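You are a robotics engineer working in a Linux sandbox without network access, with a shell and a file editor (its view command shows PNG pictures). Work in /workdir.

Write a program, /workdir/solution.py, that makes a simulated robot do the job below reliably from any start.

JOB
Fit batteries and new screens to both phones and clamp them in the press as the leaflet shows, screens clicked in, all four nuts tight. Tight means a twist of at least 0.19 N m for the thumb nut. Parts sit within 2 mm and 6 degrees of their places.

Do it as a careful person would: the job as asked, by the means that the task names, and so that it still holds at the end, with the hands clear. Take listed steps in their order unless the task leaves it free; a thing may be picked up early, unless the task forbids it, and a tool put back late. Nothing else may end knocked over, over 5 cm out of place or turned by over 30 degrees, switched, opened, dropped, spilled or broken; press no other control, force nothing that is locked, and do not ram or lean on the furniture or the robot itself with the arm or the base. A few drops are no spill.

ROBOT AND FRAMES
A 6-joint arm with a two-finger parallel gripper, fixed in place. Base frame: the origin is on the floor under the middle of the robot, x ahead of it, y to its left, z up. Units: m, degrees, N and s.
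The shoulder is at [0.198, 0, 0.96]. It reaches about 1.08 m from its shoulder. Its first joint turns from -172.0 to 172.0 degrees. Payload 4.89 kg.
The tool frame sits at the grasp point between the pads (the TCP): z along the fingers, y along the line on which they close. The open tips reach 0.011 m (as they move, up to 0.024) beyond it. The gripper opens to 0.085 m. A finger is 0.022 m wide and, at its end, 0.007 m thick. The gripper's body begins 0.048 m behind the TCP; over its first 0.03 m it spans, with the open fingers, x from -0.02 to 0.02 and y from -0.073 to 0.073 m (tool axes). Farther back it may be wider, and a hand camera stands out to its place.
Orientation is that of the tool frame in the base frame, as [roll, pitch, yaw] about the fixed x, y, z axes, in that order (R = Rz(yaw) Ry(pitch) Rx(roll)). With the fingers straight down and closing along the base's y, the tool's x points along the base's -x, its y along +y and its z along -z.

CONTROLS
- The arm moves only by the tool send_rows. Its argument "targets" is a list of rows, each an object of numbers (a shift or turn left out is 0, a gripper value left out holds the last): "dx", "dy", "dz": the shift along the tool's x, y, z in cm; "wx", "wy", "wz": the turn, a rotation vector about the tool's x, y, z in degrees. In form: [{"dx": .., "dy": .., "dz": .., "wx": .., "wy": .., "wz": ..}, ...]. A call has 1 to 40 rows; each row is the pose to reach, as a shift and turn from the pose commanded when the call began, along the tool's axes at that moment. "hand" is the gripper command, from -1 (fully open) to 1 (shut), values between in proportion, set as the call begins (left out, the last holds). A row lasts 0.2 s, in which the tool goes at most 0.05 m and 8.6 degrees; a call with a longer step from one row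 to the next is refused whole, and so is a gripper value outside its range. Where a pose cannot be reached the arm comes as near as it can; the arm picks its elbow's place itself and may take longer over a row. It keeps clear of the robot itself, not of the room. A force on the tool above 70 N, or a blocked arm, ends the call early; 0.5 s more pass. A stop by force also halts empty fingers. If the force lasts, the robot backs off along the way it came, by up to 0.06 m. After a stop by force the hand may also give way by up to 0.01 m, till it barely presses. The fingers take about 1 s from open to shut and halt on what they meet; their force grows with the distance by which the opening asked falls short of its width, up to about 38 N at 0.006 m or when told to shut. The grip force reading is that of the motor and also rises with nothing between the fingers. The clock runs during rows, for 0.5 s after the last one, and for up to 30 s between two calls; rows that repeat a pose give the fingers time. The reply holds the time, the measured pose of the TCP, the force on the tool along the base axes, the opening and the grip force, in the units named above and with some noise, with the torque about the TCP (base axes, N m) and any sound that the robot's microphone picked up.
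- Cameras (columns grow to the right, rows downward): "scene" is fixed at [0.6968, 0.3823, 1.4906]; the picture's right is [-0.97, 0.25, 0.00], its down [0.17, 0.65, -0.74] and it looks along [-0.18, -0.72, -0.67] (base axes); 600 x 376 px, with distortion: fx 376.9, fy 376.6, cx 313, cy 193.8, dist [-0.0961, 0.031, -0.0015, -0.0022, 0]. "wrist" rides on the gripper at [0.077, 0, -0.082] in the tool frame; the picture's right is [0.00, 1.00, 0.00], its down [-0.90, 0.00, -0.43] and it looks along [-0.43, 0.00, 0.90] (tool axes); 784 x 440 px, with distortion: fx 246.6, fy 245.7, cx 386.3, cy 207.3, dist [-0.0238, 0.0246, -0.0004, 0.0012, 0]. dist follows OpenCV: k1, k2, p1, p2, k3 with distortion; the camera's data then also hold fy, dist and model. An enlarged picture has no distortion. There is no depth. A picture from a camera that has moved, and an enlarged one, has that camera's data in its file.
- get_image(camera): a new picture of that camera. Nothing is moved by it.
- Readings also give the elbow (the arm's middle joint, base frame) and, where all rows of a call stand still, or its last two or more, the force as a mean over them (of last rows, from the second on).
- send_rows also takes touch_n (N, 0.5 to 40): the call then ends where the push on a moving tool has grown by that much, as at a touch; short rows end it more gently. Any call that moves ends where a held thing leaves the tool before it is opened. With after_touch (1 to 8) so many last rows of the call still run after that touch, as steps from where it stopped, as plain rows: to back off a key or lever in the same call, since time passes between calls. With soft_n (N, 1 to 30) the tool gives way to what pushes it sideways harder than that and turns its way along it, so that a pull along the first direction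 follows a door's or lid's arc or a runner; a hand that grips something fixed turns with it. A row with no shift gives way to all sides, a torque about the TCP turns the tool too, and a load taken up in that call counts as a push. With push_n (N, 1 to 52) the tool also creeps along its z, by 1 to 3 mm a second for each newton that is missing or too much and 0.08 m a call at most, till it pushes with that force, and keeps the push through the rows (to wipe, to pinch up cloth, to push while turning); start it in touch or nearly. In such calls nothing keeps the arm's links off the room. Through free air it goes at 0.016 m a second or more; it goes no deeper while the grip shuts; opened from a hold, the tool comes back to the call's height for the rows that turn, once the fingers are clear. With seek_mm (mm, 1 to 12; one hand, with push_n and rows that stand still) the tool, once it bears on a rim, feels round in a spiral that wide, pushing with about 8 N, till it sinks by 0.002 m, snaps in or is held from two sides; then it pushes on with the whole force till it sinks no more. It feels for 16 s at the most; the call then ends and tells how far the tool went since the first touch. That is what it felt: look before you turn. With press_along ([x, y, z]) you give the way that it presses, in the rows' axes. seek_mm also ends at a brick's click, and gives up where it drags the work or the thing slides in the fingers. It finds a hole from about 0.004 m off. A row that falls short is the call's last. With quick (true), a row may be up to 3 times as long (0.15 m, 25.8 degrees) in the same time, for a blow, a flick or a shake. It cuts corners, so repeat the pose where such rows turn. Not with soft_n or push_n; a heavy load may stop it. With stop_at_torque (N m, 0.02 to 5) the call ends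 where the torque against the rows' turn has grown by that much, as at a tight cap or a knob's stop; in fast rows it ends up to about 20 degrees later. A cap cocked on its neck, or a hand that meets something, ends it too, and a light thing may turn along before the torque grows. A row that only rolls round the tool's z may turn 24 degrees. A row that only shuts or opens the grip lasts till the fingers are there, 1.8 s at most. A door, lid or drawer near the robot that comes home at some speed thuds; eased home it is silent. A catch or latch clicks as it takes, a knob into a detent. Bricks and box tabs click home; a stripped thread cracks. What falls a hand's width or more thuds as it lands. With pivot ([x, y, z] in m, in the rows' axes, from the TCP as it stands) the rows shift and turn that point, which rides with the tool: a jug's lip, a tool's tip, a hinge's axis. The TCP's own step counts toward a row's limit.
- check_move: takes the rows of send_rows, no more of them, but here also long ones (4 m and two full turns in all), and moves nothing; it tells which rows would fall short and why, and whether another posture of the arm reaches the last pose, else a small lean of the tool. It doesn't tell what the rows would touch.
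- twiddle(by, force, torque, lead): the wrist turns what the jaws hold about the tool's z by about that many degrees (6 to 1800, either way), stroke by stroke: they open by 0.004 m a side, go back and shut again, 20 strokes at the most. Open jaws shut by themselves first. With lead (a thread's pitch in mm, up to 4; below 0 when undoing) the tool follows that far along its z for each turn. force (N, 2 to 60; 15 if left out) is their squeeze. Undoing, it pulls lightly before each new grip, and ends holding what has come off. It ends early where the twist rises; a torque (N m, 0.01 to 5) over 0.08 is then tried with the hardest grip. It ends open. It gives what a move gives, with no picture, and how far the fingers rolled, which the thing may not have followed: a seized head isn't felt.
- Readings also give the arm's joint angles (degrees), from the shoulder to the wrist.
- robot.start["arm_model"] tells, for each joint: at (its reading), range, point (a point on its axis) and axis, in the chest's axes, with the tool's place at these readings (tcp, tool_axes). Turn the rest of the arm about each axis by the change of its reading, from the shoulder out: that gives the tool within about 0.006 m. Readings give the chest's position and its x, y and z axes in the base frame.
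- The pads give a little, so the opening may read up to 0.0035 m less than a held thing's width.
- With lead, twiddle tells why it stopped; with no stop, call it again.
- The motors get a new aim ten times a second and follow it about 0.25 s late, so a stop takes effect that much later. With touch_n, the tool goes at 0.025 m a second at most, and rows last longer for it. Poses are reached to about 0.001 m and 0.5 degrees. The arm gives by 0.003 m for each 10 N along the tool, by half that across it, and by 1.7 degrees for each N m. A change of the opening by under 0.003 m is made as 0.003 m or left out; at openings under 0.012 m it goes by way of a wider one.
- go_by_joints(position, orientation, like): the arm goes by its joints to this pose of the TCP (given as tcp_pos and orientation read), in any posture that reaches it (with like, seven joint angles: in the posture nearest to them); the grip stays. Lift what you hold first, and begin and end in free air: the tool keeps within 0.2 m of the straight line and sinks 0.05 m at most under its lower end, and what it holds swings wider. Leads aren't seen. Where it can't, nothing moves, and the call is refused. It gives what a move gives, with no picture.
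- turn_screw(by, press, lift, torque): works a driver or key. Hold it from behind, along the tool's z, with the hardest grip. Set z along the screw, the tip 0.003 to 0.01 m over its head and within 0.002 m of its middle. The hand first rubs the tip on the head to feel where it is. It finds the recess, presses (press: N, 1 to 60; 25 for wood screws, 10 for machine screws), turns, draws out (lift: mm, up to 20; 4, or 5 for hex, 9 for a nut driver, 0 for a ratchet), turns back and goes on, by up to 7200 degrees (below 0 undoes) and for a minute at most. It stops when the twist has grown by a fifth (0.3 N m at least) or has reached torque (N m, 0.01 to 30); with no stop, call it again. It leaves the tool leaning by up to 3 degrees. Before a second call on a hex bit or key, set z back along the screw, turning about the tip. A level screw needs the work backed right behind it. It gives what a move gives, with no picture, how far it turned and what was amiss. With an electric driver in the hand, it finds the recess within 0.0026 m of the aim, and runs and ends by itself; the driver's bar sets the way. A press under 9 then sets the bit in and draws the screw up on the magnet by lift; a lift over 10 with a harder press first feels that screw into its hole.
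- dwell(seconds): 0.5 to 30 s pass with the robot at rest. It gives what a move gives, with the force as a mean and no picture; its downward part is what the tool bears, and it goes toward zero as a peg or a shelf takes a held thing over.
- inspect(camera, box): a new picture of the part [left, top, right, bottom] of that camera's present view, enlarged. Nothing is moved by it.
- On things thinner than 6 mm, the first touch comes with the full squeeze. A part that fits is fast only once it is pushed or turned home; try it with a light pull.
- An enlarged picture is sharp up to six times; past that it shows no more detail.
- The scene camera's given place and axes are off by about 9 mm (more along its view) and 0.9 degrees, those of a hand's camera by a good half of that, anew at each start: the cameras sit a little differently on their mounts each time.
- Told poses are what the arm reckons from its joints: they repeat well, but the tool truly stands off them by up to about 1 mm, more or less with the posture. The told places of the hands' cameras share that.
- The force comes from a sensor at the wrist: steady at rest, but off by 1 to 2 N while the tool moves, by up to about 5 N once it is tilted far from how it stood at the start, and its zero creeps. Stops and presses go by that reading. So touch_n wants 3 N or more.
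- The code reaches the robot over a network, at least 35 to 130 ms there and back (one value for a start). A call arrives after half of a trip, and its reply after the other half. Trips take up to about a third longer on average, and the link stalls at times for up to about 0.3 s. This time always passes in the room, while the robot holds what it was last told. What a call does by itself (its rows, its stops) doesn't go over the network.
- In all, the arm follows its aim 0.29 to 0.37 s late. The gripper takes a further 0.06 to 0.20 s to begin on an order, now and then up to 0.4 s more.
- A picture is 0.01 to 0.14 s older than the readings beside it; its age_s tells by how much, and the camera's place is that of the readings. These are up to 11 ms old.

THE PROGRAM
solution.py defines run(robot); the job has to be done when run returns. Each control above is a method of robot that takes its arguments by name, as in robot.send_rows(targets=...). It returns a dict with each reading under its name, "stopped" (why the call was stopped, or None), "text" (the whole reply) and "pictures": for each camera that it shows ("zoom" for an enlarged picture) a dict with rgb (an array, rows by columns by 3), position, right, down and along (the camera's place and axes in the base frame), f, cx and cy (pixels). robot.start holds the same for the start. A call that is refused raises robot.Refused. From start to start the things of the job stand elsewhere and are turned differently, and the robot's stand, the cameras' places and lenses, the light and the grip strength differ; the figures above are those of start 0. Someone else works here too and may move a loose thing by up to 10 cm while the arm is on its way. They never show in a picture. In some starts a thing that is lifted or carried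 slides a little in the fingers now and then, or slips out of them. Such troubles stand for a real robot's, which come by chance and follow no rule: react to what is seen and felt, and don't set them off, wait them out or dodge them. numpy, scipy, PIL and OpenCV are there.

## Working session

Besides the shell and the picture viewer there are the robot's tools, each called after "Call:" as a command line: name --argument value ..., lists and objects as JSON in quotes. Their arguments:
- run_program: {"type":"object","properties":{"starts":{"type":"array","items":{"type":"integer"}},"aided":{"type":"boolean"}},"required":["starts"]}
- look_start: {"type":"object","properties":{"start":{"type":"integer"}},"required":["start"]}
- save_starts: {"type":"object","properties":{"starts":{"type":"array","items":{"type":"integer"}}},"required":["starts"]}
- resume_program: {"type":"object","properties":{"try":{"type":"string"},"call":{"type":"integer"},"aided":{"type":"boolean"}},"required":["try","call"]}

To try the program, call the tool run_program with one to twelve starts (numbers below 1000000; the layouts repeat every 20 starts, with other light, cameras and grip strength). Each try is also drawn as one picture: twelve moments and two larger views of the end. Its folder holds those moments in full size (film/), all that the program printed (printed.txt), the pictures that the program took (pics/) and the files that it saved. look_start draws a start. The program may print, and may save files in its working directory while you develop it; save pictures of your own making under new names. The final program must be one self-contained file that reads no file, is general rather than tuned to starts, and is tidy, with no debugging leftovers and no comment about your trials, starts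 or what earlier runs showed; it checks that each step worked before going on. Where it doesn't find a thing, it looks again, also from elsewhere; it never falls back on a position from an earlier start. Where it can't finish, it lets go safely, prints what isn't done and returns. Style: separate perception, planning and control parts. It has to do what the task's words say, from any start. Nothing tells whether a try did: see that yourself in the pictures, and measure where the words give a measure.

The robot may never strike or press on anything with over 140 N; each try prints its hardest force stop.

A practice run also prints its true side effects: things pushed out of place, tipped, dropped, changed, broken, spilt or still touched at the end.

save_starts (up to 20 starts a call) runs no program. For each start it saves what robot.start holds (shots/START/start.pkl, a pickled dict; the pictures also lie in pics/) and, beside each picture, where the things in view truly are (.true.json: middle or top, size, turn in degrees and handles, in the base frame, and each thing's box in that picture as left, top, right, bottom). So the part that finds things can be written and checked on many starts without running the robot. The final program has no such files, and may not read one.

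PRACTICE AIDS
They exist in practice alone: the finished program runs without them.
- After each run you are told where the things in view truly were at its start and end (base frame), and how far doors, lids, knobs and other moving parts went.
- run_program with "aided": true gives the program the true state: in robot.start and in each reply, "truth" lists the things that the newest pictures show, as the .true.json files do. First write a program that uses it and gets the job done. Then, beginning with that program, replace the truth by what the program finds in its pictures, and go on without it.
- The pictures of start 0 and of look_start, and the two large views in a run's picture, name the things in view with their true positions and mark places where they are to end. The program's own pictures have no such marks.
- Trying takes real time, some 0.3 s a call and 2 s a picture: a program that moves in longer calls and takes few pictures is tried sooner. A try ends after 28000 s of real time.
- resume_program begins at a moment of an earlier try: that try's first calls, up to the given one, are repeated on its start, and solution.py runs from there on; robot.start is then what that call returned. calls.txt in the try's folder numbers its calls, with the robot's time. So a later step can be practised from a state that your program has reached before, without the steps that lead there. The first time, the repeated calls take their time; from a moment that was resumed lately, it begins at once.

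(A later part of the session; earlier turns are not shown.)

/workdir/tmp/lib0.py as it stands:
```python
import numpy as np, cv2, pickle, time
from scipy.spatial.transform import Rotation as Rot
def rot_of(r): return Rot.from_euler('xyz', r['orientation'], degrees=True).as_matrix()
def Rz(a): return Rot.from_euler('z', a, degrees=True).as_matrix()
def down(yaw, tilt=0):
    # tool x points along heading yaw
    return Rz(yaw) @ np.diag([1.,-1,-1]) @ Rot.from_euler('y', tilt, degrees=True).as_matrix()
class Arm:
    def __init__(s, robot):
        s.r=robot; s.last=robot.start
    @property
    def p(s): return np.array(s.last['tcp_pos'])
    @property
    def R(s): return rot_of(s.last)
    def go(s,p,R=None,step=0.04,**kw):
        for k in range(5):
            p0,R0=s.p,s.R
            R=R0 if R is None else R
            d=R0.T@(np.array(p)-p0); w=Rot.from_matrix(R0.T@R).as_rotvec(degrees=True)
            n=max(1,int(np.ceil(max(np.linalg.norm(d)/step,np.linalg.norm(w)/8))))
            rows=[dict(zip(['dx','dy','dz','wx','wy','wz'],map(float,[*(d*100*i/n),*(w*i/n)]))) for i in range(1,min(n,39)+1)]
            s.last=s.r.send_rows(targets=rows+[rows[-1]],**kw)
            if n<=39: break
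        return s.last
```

Call:
run_program --starts '[0]' --aided true

```text
start 0: the program ran to its end; ended at 8 s after 8 calls; force stops 0; side effects: none; picture: runs/003_start0/film.png
truly, at the start (base frame, m): gold phone body middle [0.619, -0.244, 0.756], turned -133.0 degrees; slim battery middle [0.774, -0.284, 0.755], turned -133.0 degrees; silicone pad middle [0.74, -0.116, 0.755], turned -133.0 degrees; press plate middle [0.746, -0.365, 0.757], turned -133.0 degrees; washer middle [0.801, -0.226, 0.754], turned -133.0 degrees; washer middle [0.835, -0.19, 0.754], turned -133.0 degrees; blue phone body middle [0.32, -0.531, 0.756], turned -131.0 degrees; slim battery middle [0.375, -0.681, 0.755], turned -131.0 degrees; silicone pad middle [0.205, -0.664, 0.755], turned -131.0 degrees; press plate middle [0.453, -0.645, 0.757], turned -131.0 degrees; washer middle [0.321, -0.714, 0.754], turned -131.0 degrees; washer middle [0.288, -0.752, 0.754], turned -131.0 degrees; white screen middle [0.679, -0.18, 0.754], turned -133.0 degrees; thumb nut middle [0.912, -0.31, 0.752], turned 81.0 degrees; thumb nut middle [0.84, -0.059, 0.747], turned -150.0 degrees; black screen middle [0.263, -0.598, 0.754], turned -131.0 degrees
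truly, at the end (base frame, m): gold phone body middle [0.619, -0.244, 0.756], turned -133.0 degrees; slim battery middle [0.774, -0.284, 0.755], turned -133.0 degrees; silicone pad middle [0.74, -0.116, 0.755], turned -133.0 degrees; press plate middle [0.746, -0.365, 0.757], turned -133.0 degrees; washer middle [0.801, -0.226, 0.754], turned -133.0 degrees; washer middle [0.835, -0.19, 0.754], turned -133.0 degrees; blue phone body middle [0.32, -0.531, 0.756], turned -131.0 degrees; slim battery middle [0.375, -0.681, 0.755], turned -131.0 degrees; silicone pad middle [0.205, -0.664, 0.755], turned -131.0 degrees; press plate middle [0.453, -0.645, 0.757], turned -131.0 degrees; washer middle [0.321, -0.714, 0.754], turned -131.0 degrees; washer middle [0.288, -0.752, 0.754], turned -131.0 degrees; white screen middle [0.679, -0.18, 0.754], turned -133.0 degrees; thumb nut middle [0.912, -0.31, 0.752], turned 81.0 degrees; thumb nut middle [0.84, -0.059, 0.747], turned -150.0 degrees; black screen middle [0.263, -0.598, 0.754], turned -131.0 degrees
'white screen', 'centre': [0.679, -0.18, 0.754], 'size': [0.058, 0.124, 0.002], 'yaw': -133.0, 'tilt': 0, 'foot_top_z': [0.753, 0.755]}, {'name': 'thumb nut', 'centre': [0.912, -0.31, 0.752], 'size': [0.026, 0.026, 0.015], 'yaw': 81.0, 'tilt': 0, 'foot_top_z': [0.745, 0.76]}, {'name': 'thumb nut', 'centre': [0.84, -0.059, 0.747], 'size': [0.026, 0.026, 0.015], 'yaw': -150.0, 'tilt': 0, 'foot_top_z': [0.74, 0.755]}, {'name': 'black screen', 'centre': [0.263, -0.598, 0.754], 'size': [0.058, 0.124, 0.002], 'yaw': -131.0, 'tilt': 0, 'foot_top_z': [0.753, 0.755]}]
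2.43 times; it has an f, cx and cy of its own dict_keys(['stopped', 'text', '2.43 times; it has an f, cx and cy of its own', 'truth', 'pictures'])
{'position': array([0.6968, 0.3823, 1.4906]), 'right': array([-0.9691,  0.2467,  0.    ]), 'down': array([ 0.1664,  0.6537, -0.7382]), 'along': array([-0.1821, -0.7154, -0.6746]), 'f': 916.2, 'cx': 581.7, 'cy': 373.2, 'age_s': 0.053} (377, 600, 3)
clock: 3.2
tcp_pos: [0.5502, -0.4496, 0.9999]
orientation: [180.0, -0.1, 135.0]
wrist_force: [0.1, 0.5, 0.9]
ft_torque: [-0.06, 0.02, -0.01]
finger_gap: 0.0853
grip_force: 0.1
joint angles: [-54.1, 24.2, 0.0, 81.4, 105.5, 90.1, -9.1]
elbow: [0.168, -0.137, 1.3478]
joints allow a turn about the tool's z of: [180.0, -160.0]
chest position: [0.0, 0.0, 0.9599]
chest axes: [[1.0, 0.0001, 0.0], [-0.0001, 1.0, 0.0], [0.0, 0.0, 1.0]] dict_keys(['stopped', 'text', 'clock', 'tcp_pos', 'orientation', 'wrist_force', 'ft_torque', 'finger_gap', 'grip_force', 'joint angles', 'elbow', "joints allow a turn about the tool's z of", 'chest position', 'chest axes', 'truth', 'pictures']) dict_keys([])
clock: 5.1
tcp_pos: [0.5796, -0.5203, 0.95]
orientation: [-179.9, 30.1, 135.0]
wrist_force: [-0.3, -0.4, 1.6]
ft_torque: [0.13, 0.04, 0.07]
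finger_gap: 0.0853
grip_force: 0.1
joint angles: [-57.6, 27.1, 0.0, 98.5, 155.1, 83.8, -11.0]
elbow: [0.169, -0.1598, 1.3382]
joints allow a turn about the tool's z of: [180.0, -160.0]
chest position: [0.0, 0.0, 0.9599]
chest axes: [[1.0, 0.0, 0.0], [0.0, 1.0, 0.0], [0.0, 0.0, 1.0]]
clock: 7.7
tcp_pos: [0.5799, -0.5205, 0.9507]
orientation: [-179.9, -29.9, 134.9]
wrist_force: [0.4, -0.5, -0.6]
ft_torque: [0.12, 0.08, -0.06]
finger_gap: 0.0853
grip_force: 0.1
joint angles: [-54.0, 60.2, 0.0, 24.2, 54.8, 94.5, -7.8]
elbow: [0.2819, -0.2941, 1.171]
joints allow a turn about the tool's z of: [180.0, -160.0]
chest position: [0.0, 0.0, 0.9599]
chest axes: [[1.0, 0.0, 0.0], [0.0, 1.0, 0.0], [0.0, 0.0, 1.0]]
```

```bash
cd /workdir; ls -R runs/003_start0; cat runs/003_start0/calls.txt
```

```text
runs/003_start0:
calls.txt
film
film.png
pics
printed.txt
solution.py

runs/003_start0/film:
00_0s.png
01_0s.png
02_0s.png
03_5s.png
04_5s.png
05_5s.png
06_5s.png
07_5s.png
08_5s.png
09_8s.png
10_8s.png
11_8s.png

runs/003_start0/pics:
000_scene.json
000_scene.png
000_wrist.json
000_wrist.png
001_zoom.json
001_zoom.png
002_zoom.json
002_zoom.png
004_wrist.json
004_wrist.png
007_wrist.json
007_wrist.png
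009_wrist.json
009_wrist.png
1 0.1 s inspect
2 0.2 s inspect
3 3.2 s send_rows
4 3.3 s get_image
5 5.1 s send_rows
6 5.2 s get_image
7 7.7 s send_rows
8 7.8 s get_image
```

View /workdir/runs/003_start0/film.png

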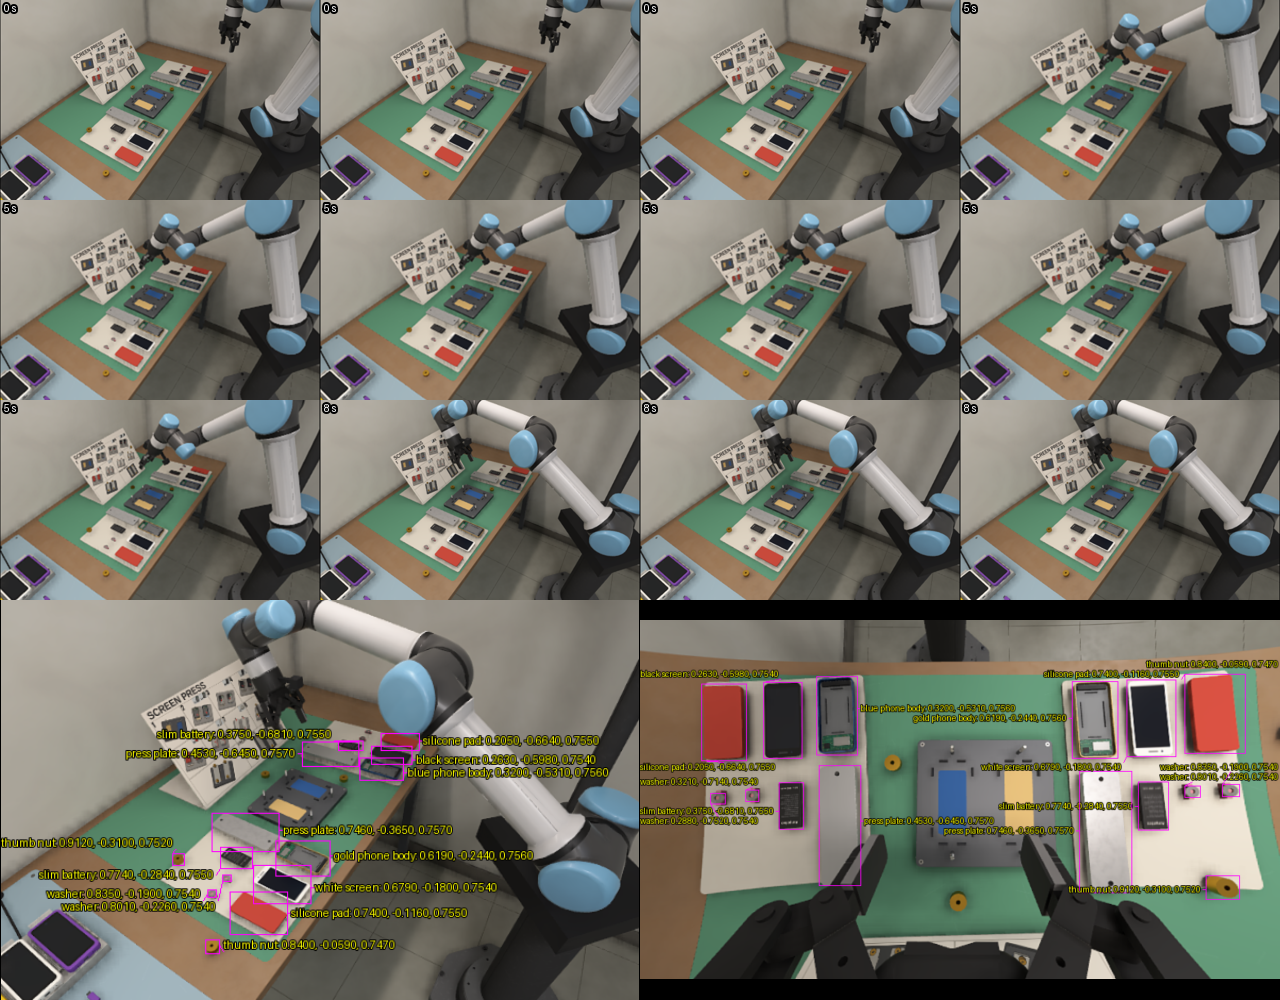

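View /workdir/runs/003_start0/pics/001_zoom.png

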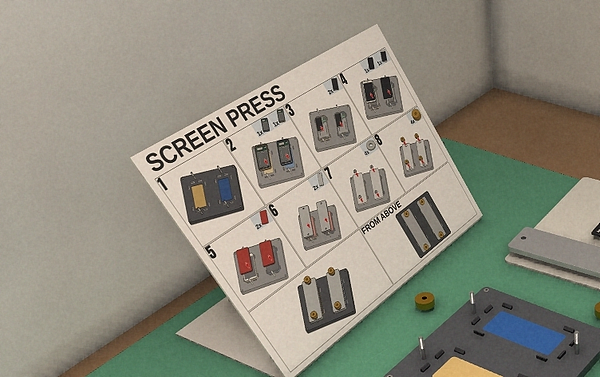

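View /workdir/runs/003_start0/pics/007_wrist.png

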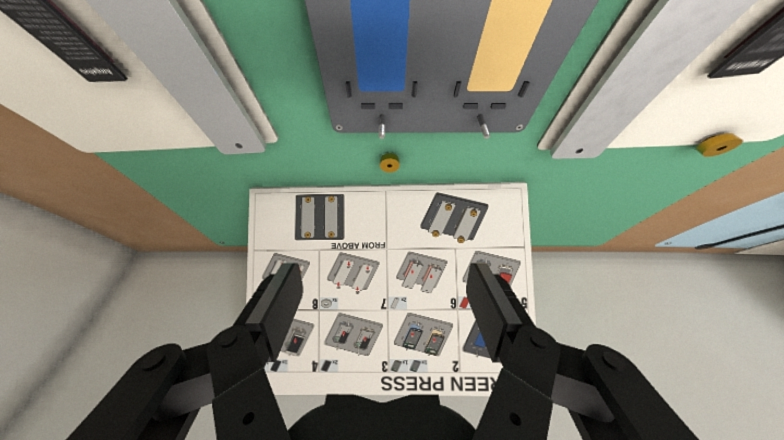

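View /workdir/runs/003_start0/pics/009_wrist.png

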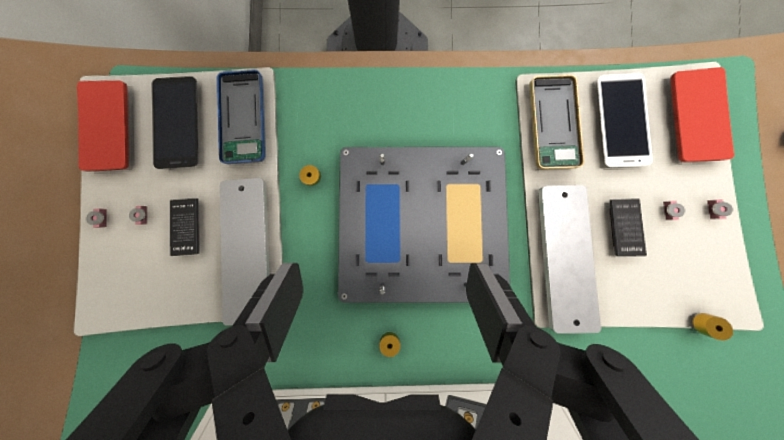

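```bash
cd /workdir; cat tmp/lib0.py > solution.py; cat >> solution.py <<'E'
def save(n,r,cam='zoom'):
    cv2.imwrite(n+'.png', r['pictures'][cam]['rgb'][:,:,::-1])
def run(robot):
    a=Arm(robot)
    r=a.go([0.55,-0.45,1.0],down(135))
    r=a.go([0.575,-0.515,0.99],down(135,-15))
    r=robot.get_image(camera='wrist'); save('leaf0',r,'wrist')
    r=a.go([0.575,-0.515,0.97],down(135,-45))
    r=robot.get_image(camera='wrist'); save('leaf1',r,'wrist')
    for i,(x,y) in enumerate([(320,120),(450,120),(320,190),(450,190),(320,260),(450,260)]):
        r=robot.inspect(camera='wrist',box=[x-90,y-50,x+90,y+50]); save(f'leafz{i}',r)
    r=a.go([0.58,-0.52,0.95],down(135,30))
    for i,(x,y) in enumerate([(560,120),(630,120),(700,120),(240,120),(175,120),(100,120),(628,228),(185,228),(695,210),(420,170),(420,280),(309,175)]):
        r=robot.inspect(camera='wrist',box=[x-98,y-55,x+98,y+55]); save(f'part{i}',r)
E
```

```text
(no output)
```

Call:
run_program --starts '[0]'

```text
start 0: the program crashed; ended at 10 s after 15 calls; force stops 0; side effects: none; picture: runs/004_start0/film.png
truly, at the start (base frame, m): gold phone body middle [0.619, -0.244, 0.756], turned -133.0 degrees; slim battery middle [0.774, -0.284, 0.755], turned -133.0 degrees; silicone pad middle [0.74, -0.116, 0.755], turned -133.0 degrees; press plate middle [0.746, -0.365, 0.757], turned -133.0 degrees; washer middle [0.801, -0.226, 0.754], turned -133.0 degrees; washer middle [0.835, -0.19, 0.754], turned -133.0 degrees; blue phone body middle [0.32, -0.531, 0.756], turned -131.0 degrees; slim battery middle [0.375, -0.681, 0.755], turned -131.0 degrees; silicone pad middle [0.205, -0.664, 0.755], turned -131.0 degrees; press plate middle [0.453, -0.645, 0.757], turned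 -131.0 degrees; washer middle [0.321, -0.714, 0.754], turned -131.0 degrees; washer middle [0.288, -0.752, 0.754], turned -131.0 degrees; white screen middle [0.679, -0.18, 0.754], turned -133.0 degrees; thumb nut middle [0.912, -0.31, 0.752], turned 81.0 degrees; thumb nut middle [0.84, -0.059, 0.747], turned -150.0 degrees; black screen middle [0.263, -0.598, 0.754], turned -131.0 degrees
truly, at the end (base frame, m): gold phone body middle [0.619, -0.244, 0.756], turned -133.0 degrees; slim battery middle [0.774, -0.284, 0.755], turned -133.0 degrees; silicone pad middle [0.74, -0.116, 0.755], turned -133.0 degrees; press plate middle [0.746, -0.365, 0.757], turned -133.0 degrees; washer middle [0.801, -0.226, 0.754], turned -133.0 degrees; washer middle [0.835, -0.19, 0.754], turned -133.0 degrees; blue phone body middle [0.32, -0.531, 0.756], turned -131.0 degrees; slim battery middle [0.375, -0.681, 0.755], turned -131.0 degrees; silicone pad middle [0.205, -0.664, 0.755], turned -131.0 degrees; press plate middle [0.453, -0.645, 0.757], turned -131.0 degrees; washer middle [0.321, -0.714, 0.754], turned -131.0 degrees; washer middle [0.288, -0.752, 0.754], turned -131.0 degrees; white screen middle [0.679, -0.18, 0.754], turned -133.0 degrees; thumb nut middle [0.912, -0.31, 0.752], turned 81.0 degrees; thumb nut middle [0.84, -0.059, 0.747], turned -150.0 degrees; black screen middle [0.263, -0.598, 0.754], turned -131.0 degrees
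Traceback (most recent call last):
  File "solution.py", line 38, in run
    r=robot.inspect(camera='wrist',box=[x-98,y-55,x+98,y+55]); save(f'part{i}',r)
Refused: 798 is not a number from 0 to 784
```

```bash
cd /workdir; ls runs/004_start0; cd runs/004_start0; python3 -c "
import cv2,numpy as np
ims=[cv2.imread(f'leafz{i}.png') for i in range(6)]
print(ims[0].shape)
cv2.imwrite('/workdir/tmp/a.png',np.vstack([np.hstack(ims[i*2:i*2+2]) for i in range(3)])[::-1,::-1])
"
```

```text
calls.txt
film
film.png
leaf0.png
leaf1.png
leafz0.png
leafz1.png
leafz2.png
leafz3.png
leafz4.png
leafz5.png
part0.png
part1.png
pics
printed.txt
solution.py
(443, 784, 3)
```

View /workdir/tmp/a.png

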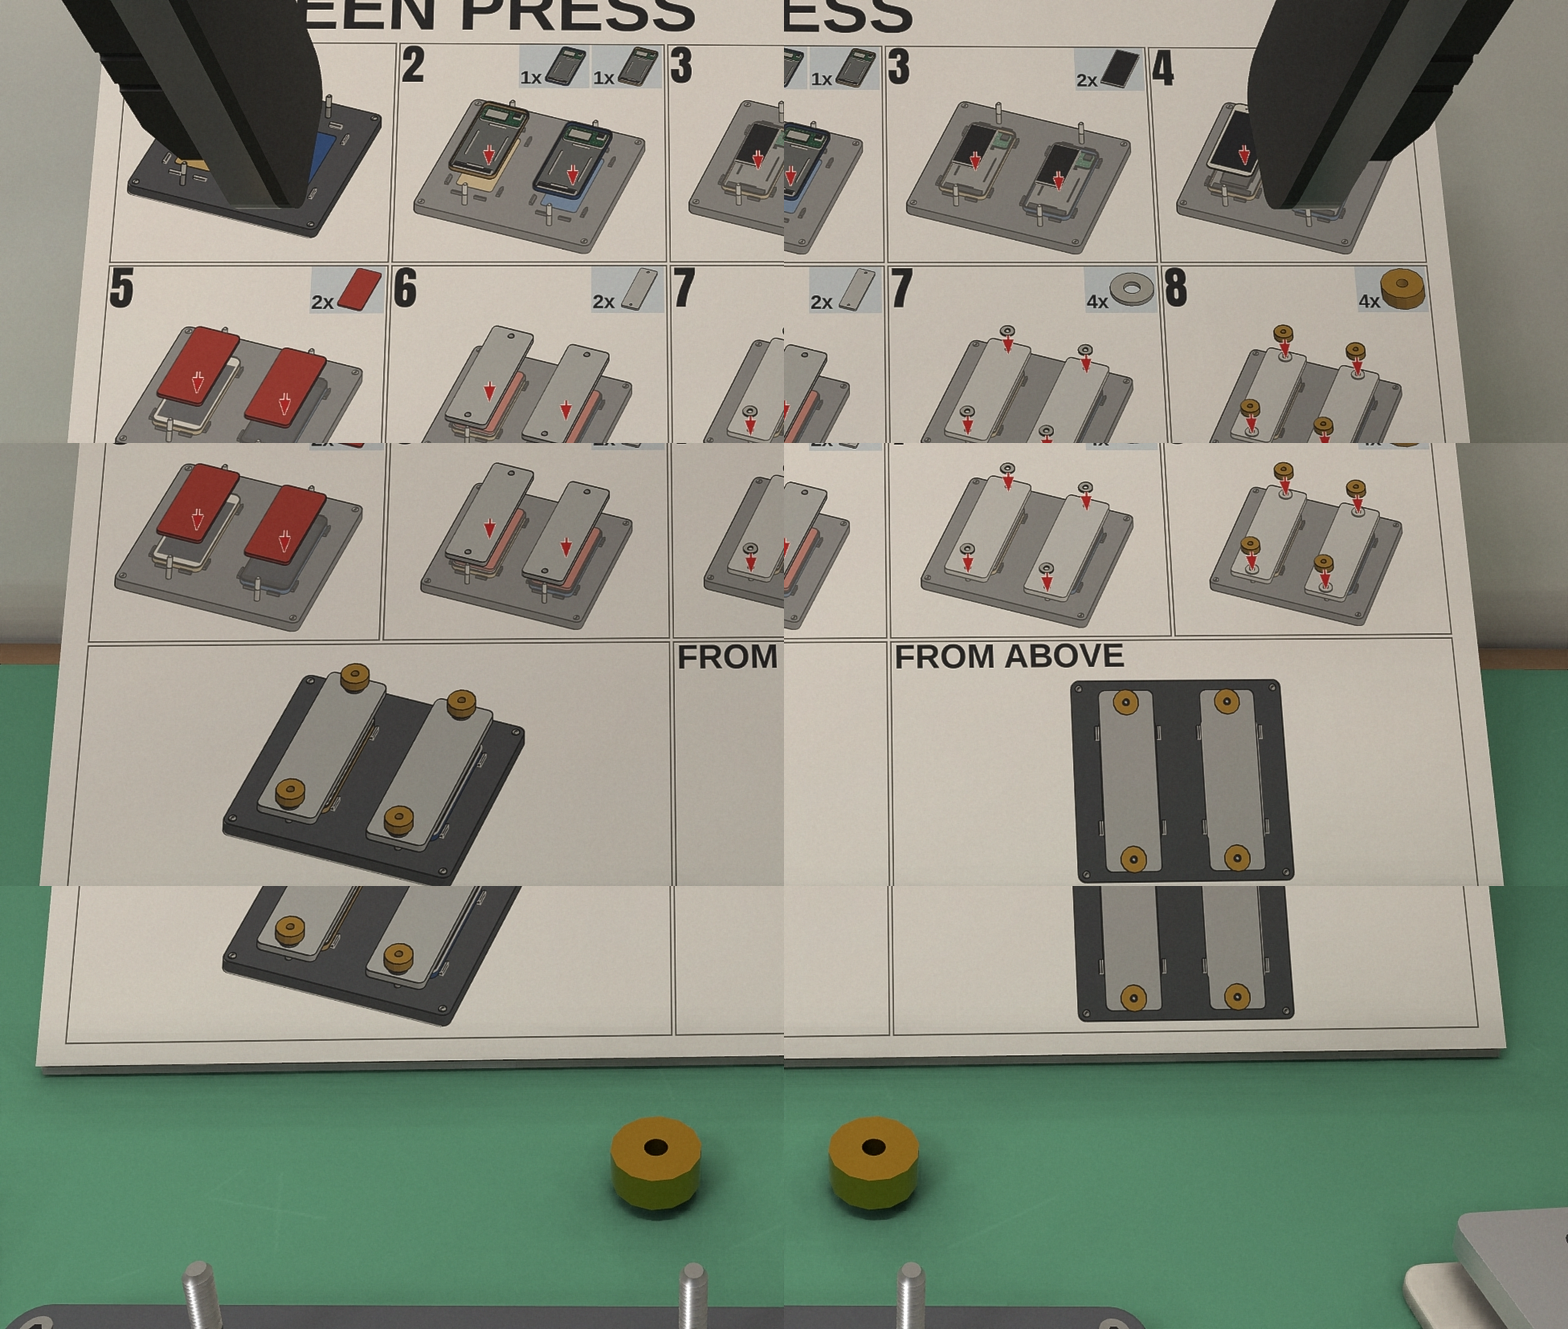

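```bash
cd /workdir; cat >> tmp/lib0.py <<'E'
def save(n,r,cam='zoom'):
    cv2.imwrite(n+'.png', r['pictures'][cam]['rgb'][:,:,::-1])
    pickle.dump({**r['pictures'][cam]}, open(n+'.pkl','wb'))
def proj(c,P):
    d=np.asarray(P)-c['position']; x=d@c['right']/(d@c['along']); y=d@c['down']/(d@c['along'])
    k=c.get('dist')
    if k is not None:
        r2=x*x+y*y; s=1+k[0]*r2+k[1]*r2*r2
        x,y=x*s+2*k[2]*x*y+k[3]*(r2+2*x*x), y*s+k[2]*(r2+2*y*y)+2*k[3]*x*y
    return np.array([c['cx']+c['f']*x, c['cy']+c.get('fy',c['f'])*y])
def zoom(robot,x,y,w):
    h=w*440/784
    x=min(max(x,w/2),784-w/2); y=min(max(y,h/2),440-h/2)
    return robot.inspect(camera='wrist',box=[float(x-w/2),float(y-h/2),float(x+w/2),float(y+h/2)])
E
cat tmp/lib0.py > solution.py; cat >> solution.py <<'E'
def run(robot):
    a=Arm(robot)
    r=a.go([0.55,-0.45,1.0],down(135))
    r=a.go([0.585,-0.525,0.95],down(135,-65))
    r=robot.get_image(camera='wrist'); save('leaf1',r,'wrist')
    for i,(x,y) in enumerate([(310,160),(365,160),(420,160),(475,160),(310,200),(365,200),(420,200),(475,200)]):
        r=zoom(robot,x,y,130); save(f'leafz{i}',r)
    r=a.go([0.55,-0.45,1.0],down(135))
    for i,P in enumerate([[0.619, -0.244, 0.756],[0.679, -0.18, 0.754],[0.774, -0.284, 0.755],[0.801, -0.226, 0.754],[0.746, -0.365, 0.757],[0.565,-0.455,0.755],[0.505,-0.525,0.755],[0.263, -0.598, 0.754],[0.32, -0.531, 0.756]]):
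        P=np.array(P)
        a.go(P+[0,0,0.12],down(137))
        r=robot.get_image(camera='wrist'); save(f'w{i}',r,'wrist')
        x,y=proj(r['pictures']['wrist'],P)
        r=zoom(robot,x,y,130 if i==3 else 330); save(f'part{i}',r)
    r=a.go([0.55,-0.45,1.0],down(135))
    a.go([0.70,-0.30,0.90],down(135,-40))
    r=robot.get_image(camera='wrist'); save(f'side',r,'wrist')
    c=r['pictures']['wrist']
    for i,P in enumerate([[0.801, -0.226, 0.754],[0.774, -0.284, 0.755],[0.746, -0.365, 0.757]]):
        x,y=proj(c,P)
        r=zoom(robot,x,y,130); save(f'side{i}',r)
E
```

```text
(no output)
```

Call:
run_program --starts '[0]' --aided true

```text
start 0: the program ran to its end; ended at 36 s after 45 calls; force stops 0; side effects: none; picture: runs/005_start0/film.png
truly, at the start (base frame, m): gold phone body middle [0.619, -0.244, 0.756], turned -133.0 degrees; slim battery middle [0.774, -0.284, 0.755], turned -133.0 degrees; silicone pad middle [0.74, -0.116, 0.755], turned -133.0 degrees; press plate middle [0.746, -0.365, 0.757], turned -133.0 degrees; washer middle [0.801, -0.226, 0.754], turned -133.0 degrees; washer middle [0.835, -0.19, 0.754], turned -133.0 degrees; blue phone body middle [0.32, -0.531, 0.756], turned -131.0 degrees; slim battery middle [0.375, -0.681, 0.755], turned -131.0 degrees; silicone pad middle [0.205, -0.664, 0.755], turned -131.0 degrees; press plate middle [0.453, -0.645, 0.757], turned -131.0 degrees; washer middle [0.321, -0.714, 0.754], turned -131.0 degrees; washer middle [0.288, -0.752, 0.754], turned -131.0 degrees; white screen middle [0.679, -0.18, 0.754], turned -133.0 degrees; thumb nut middle [0.912, -0.31, 0.752], turned 81.0 degrees; thumb nut middle [0.84, -0.059, 0.747], turned -150.0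 degrees; black screen middle [0.263, -0.598, 0.754], turned -131.0 degrees
truly, at the end (base frame, m): gold phone body middle [0.619, -0.244, 0.756], turned -133.0 degrees; slim battery middle [0.774, -0.284, 0.755], turned -133.0 degrees; silicone pad middle [0.74, -0.116, 0.755], turned -133.0 degrees; press plate middle [0.746, -0.365, 0.757], turned -133.0 degrees; washer middle [0.801, -0.226, 0.754], turned -133.0 degrees; washer middle [0.835, -0.19, 0.754], turned -133.0 degrees; blue phone body middle [0.32, -0.531, 0.756], turned -131.0 degrees; slim battery middle [0.375, -0.681, 0.755], turned -131.0 degrees; press plate middle [0.453, -0.645, 0.757], turned -131.0 degrees; white screen middle [0.679, -0.18, 0.754], turned -133.0 degrees; thumb nut middle [0.912, -0.31, 0.752], turned 81.0 degrees; thumb nut middle [0.84, -0.059, 0.747], turned -150.0 degrees; black screen middle [0.263, -0.598, 0.754], turned -131.0 degrees; thumb nut middle [0.665, -0.599, 0.747], turned -140.0 degrees; thumb nut middle [0.44, -0.521, 0.747], turned -152.0 degrees; parts board middle [0.748, -0.246, 0.746], turned -133.0 degrees
```

```bash
cd /workdir; cat > mont.py <<'E'
import sys,cv2,numpy as np
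# mont.py out cols [flip] [w=NNN] files...
out=sys.argv[1];cols=int(sys.argv[2]);fs=sys.argv[3:]
flip='flip' in fs; fs=[f for f in fs if f!='flip']
w=784
for f in fs:
    if f.startswith('w='): w=int(f[2:])
fs=[f for f in fs if not f.startswith('w=')]
ims=[]
for f in fs:
    im=cv2.imread(f)
    if flip: im=im[::-1,::-1]
    im=cv2.resize(im,(w,int(im.shape[0]*w/im.shape[1])),interpolation=cv2.INTER_AREA)
    im=im.copy(); cv2.putText(im,'/'.join(f.split('/')[-2:])[-40:],(5,15),0,0.45,(0,255,255),1)
    ims.append(im)
h=max(i.shape[0] for i in ims)
ims=[np.pad(i,((0,h-i.shape[0]),(0,0),(0,0))) for i in ims]
while len(ims)%cols: ims.append(ims[0]*0)
cv2.imwrite(out,np.vstack([np.hstack(ims[i:i+cols]) for i in range(0,len(ims),cols)]))
E
cd runs/005_start0; python3 ../../mont.py /workdir/tmp/a.png 2 flip leaf1.png leafz[0-7].png;  python3 ../../mont.py /workdir/tmp/b.png 2 flip part[0-7].png; python3 ../../mont.py /workdir/tmp/c.png 2 flip part8.png side*.png w3.png
```

```text
(no output)
```

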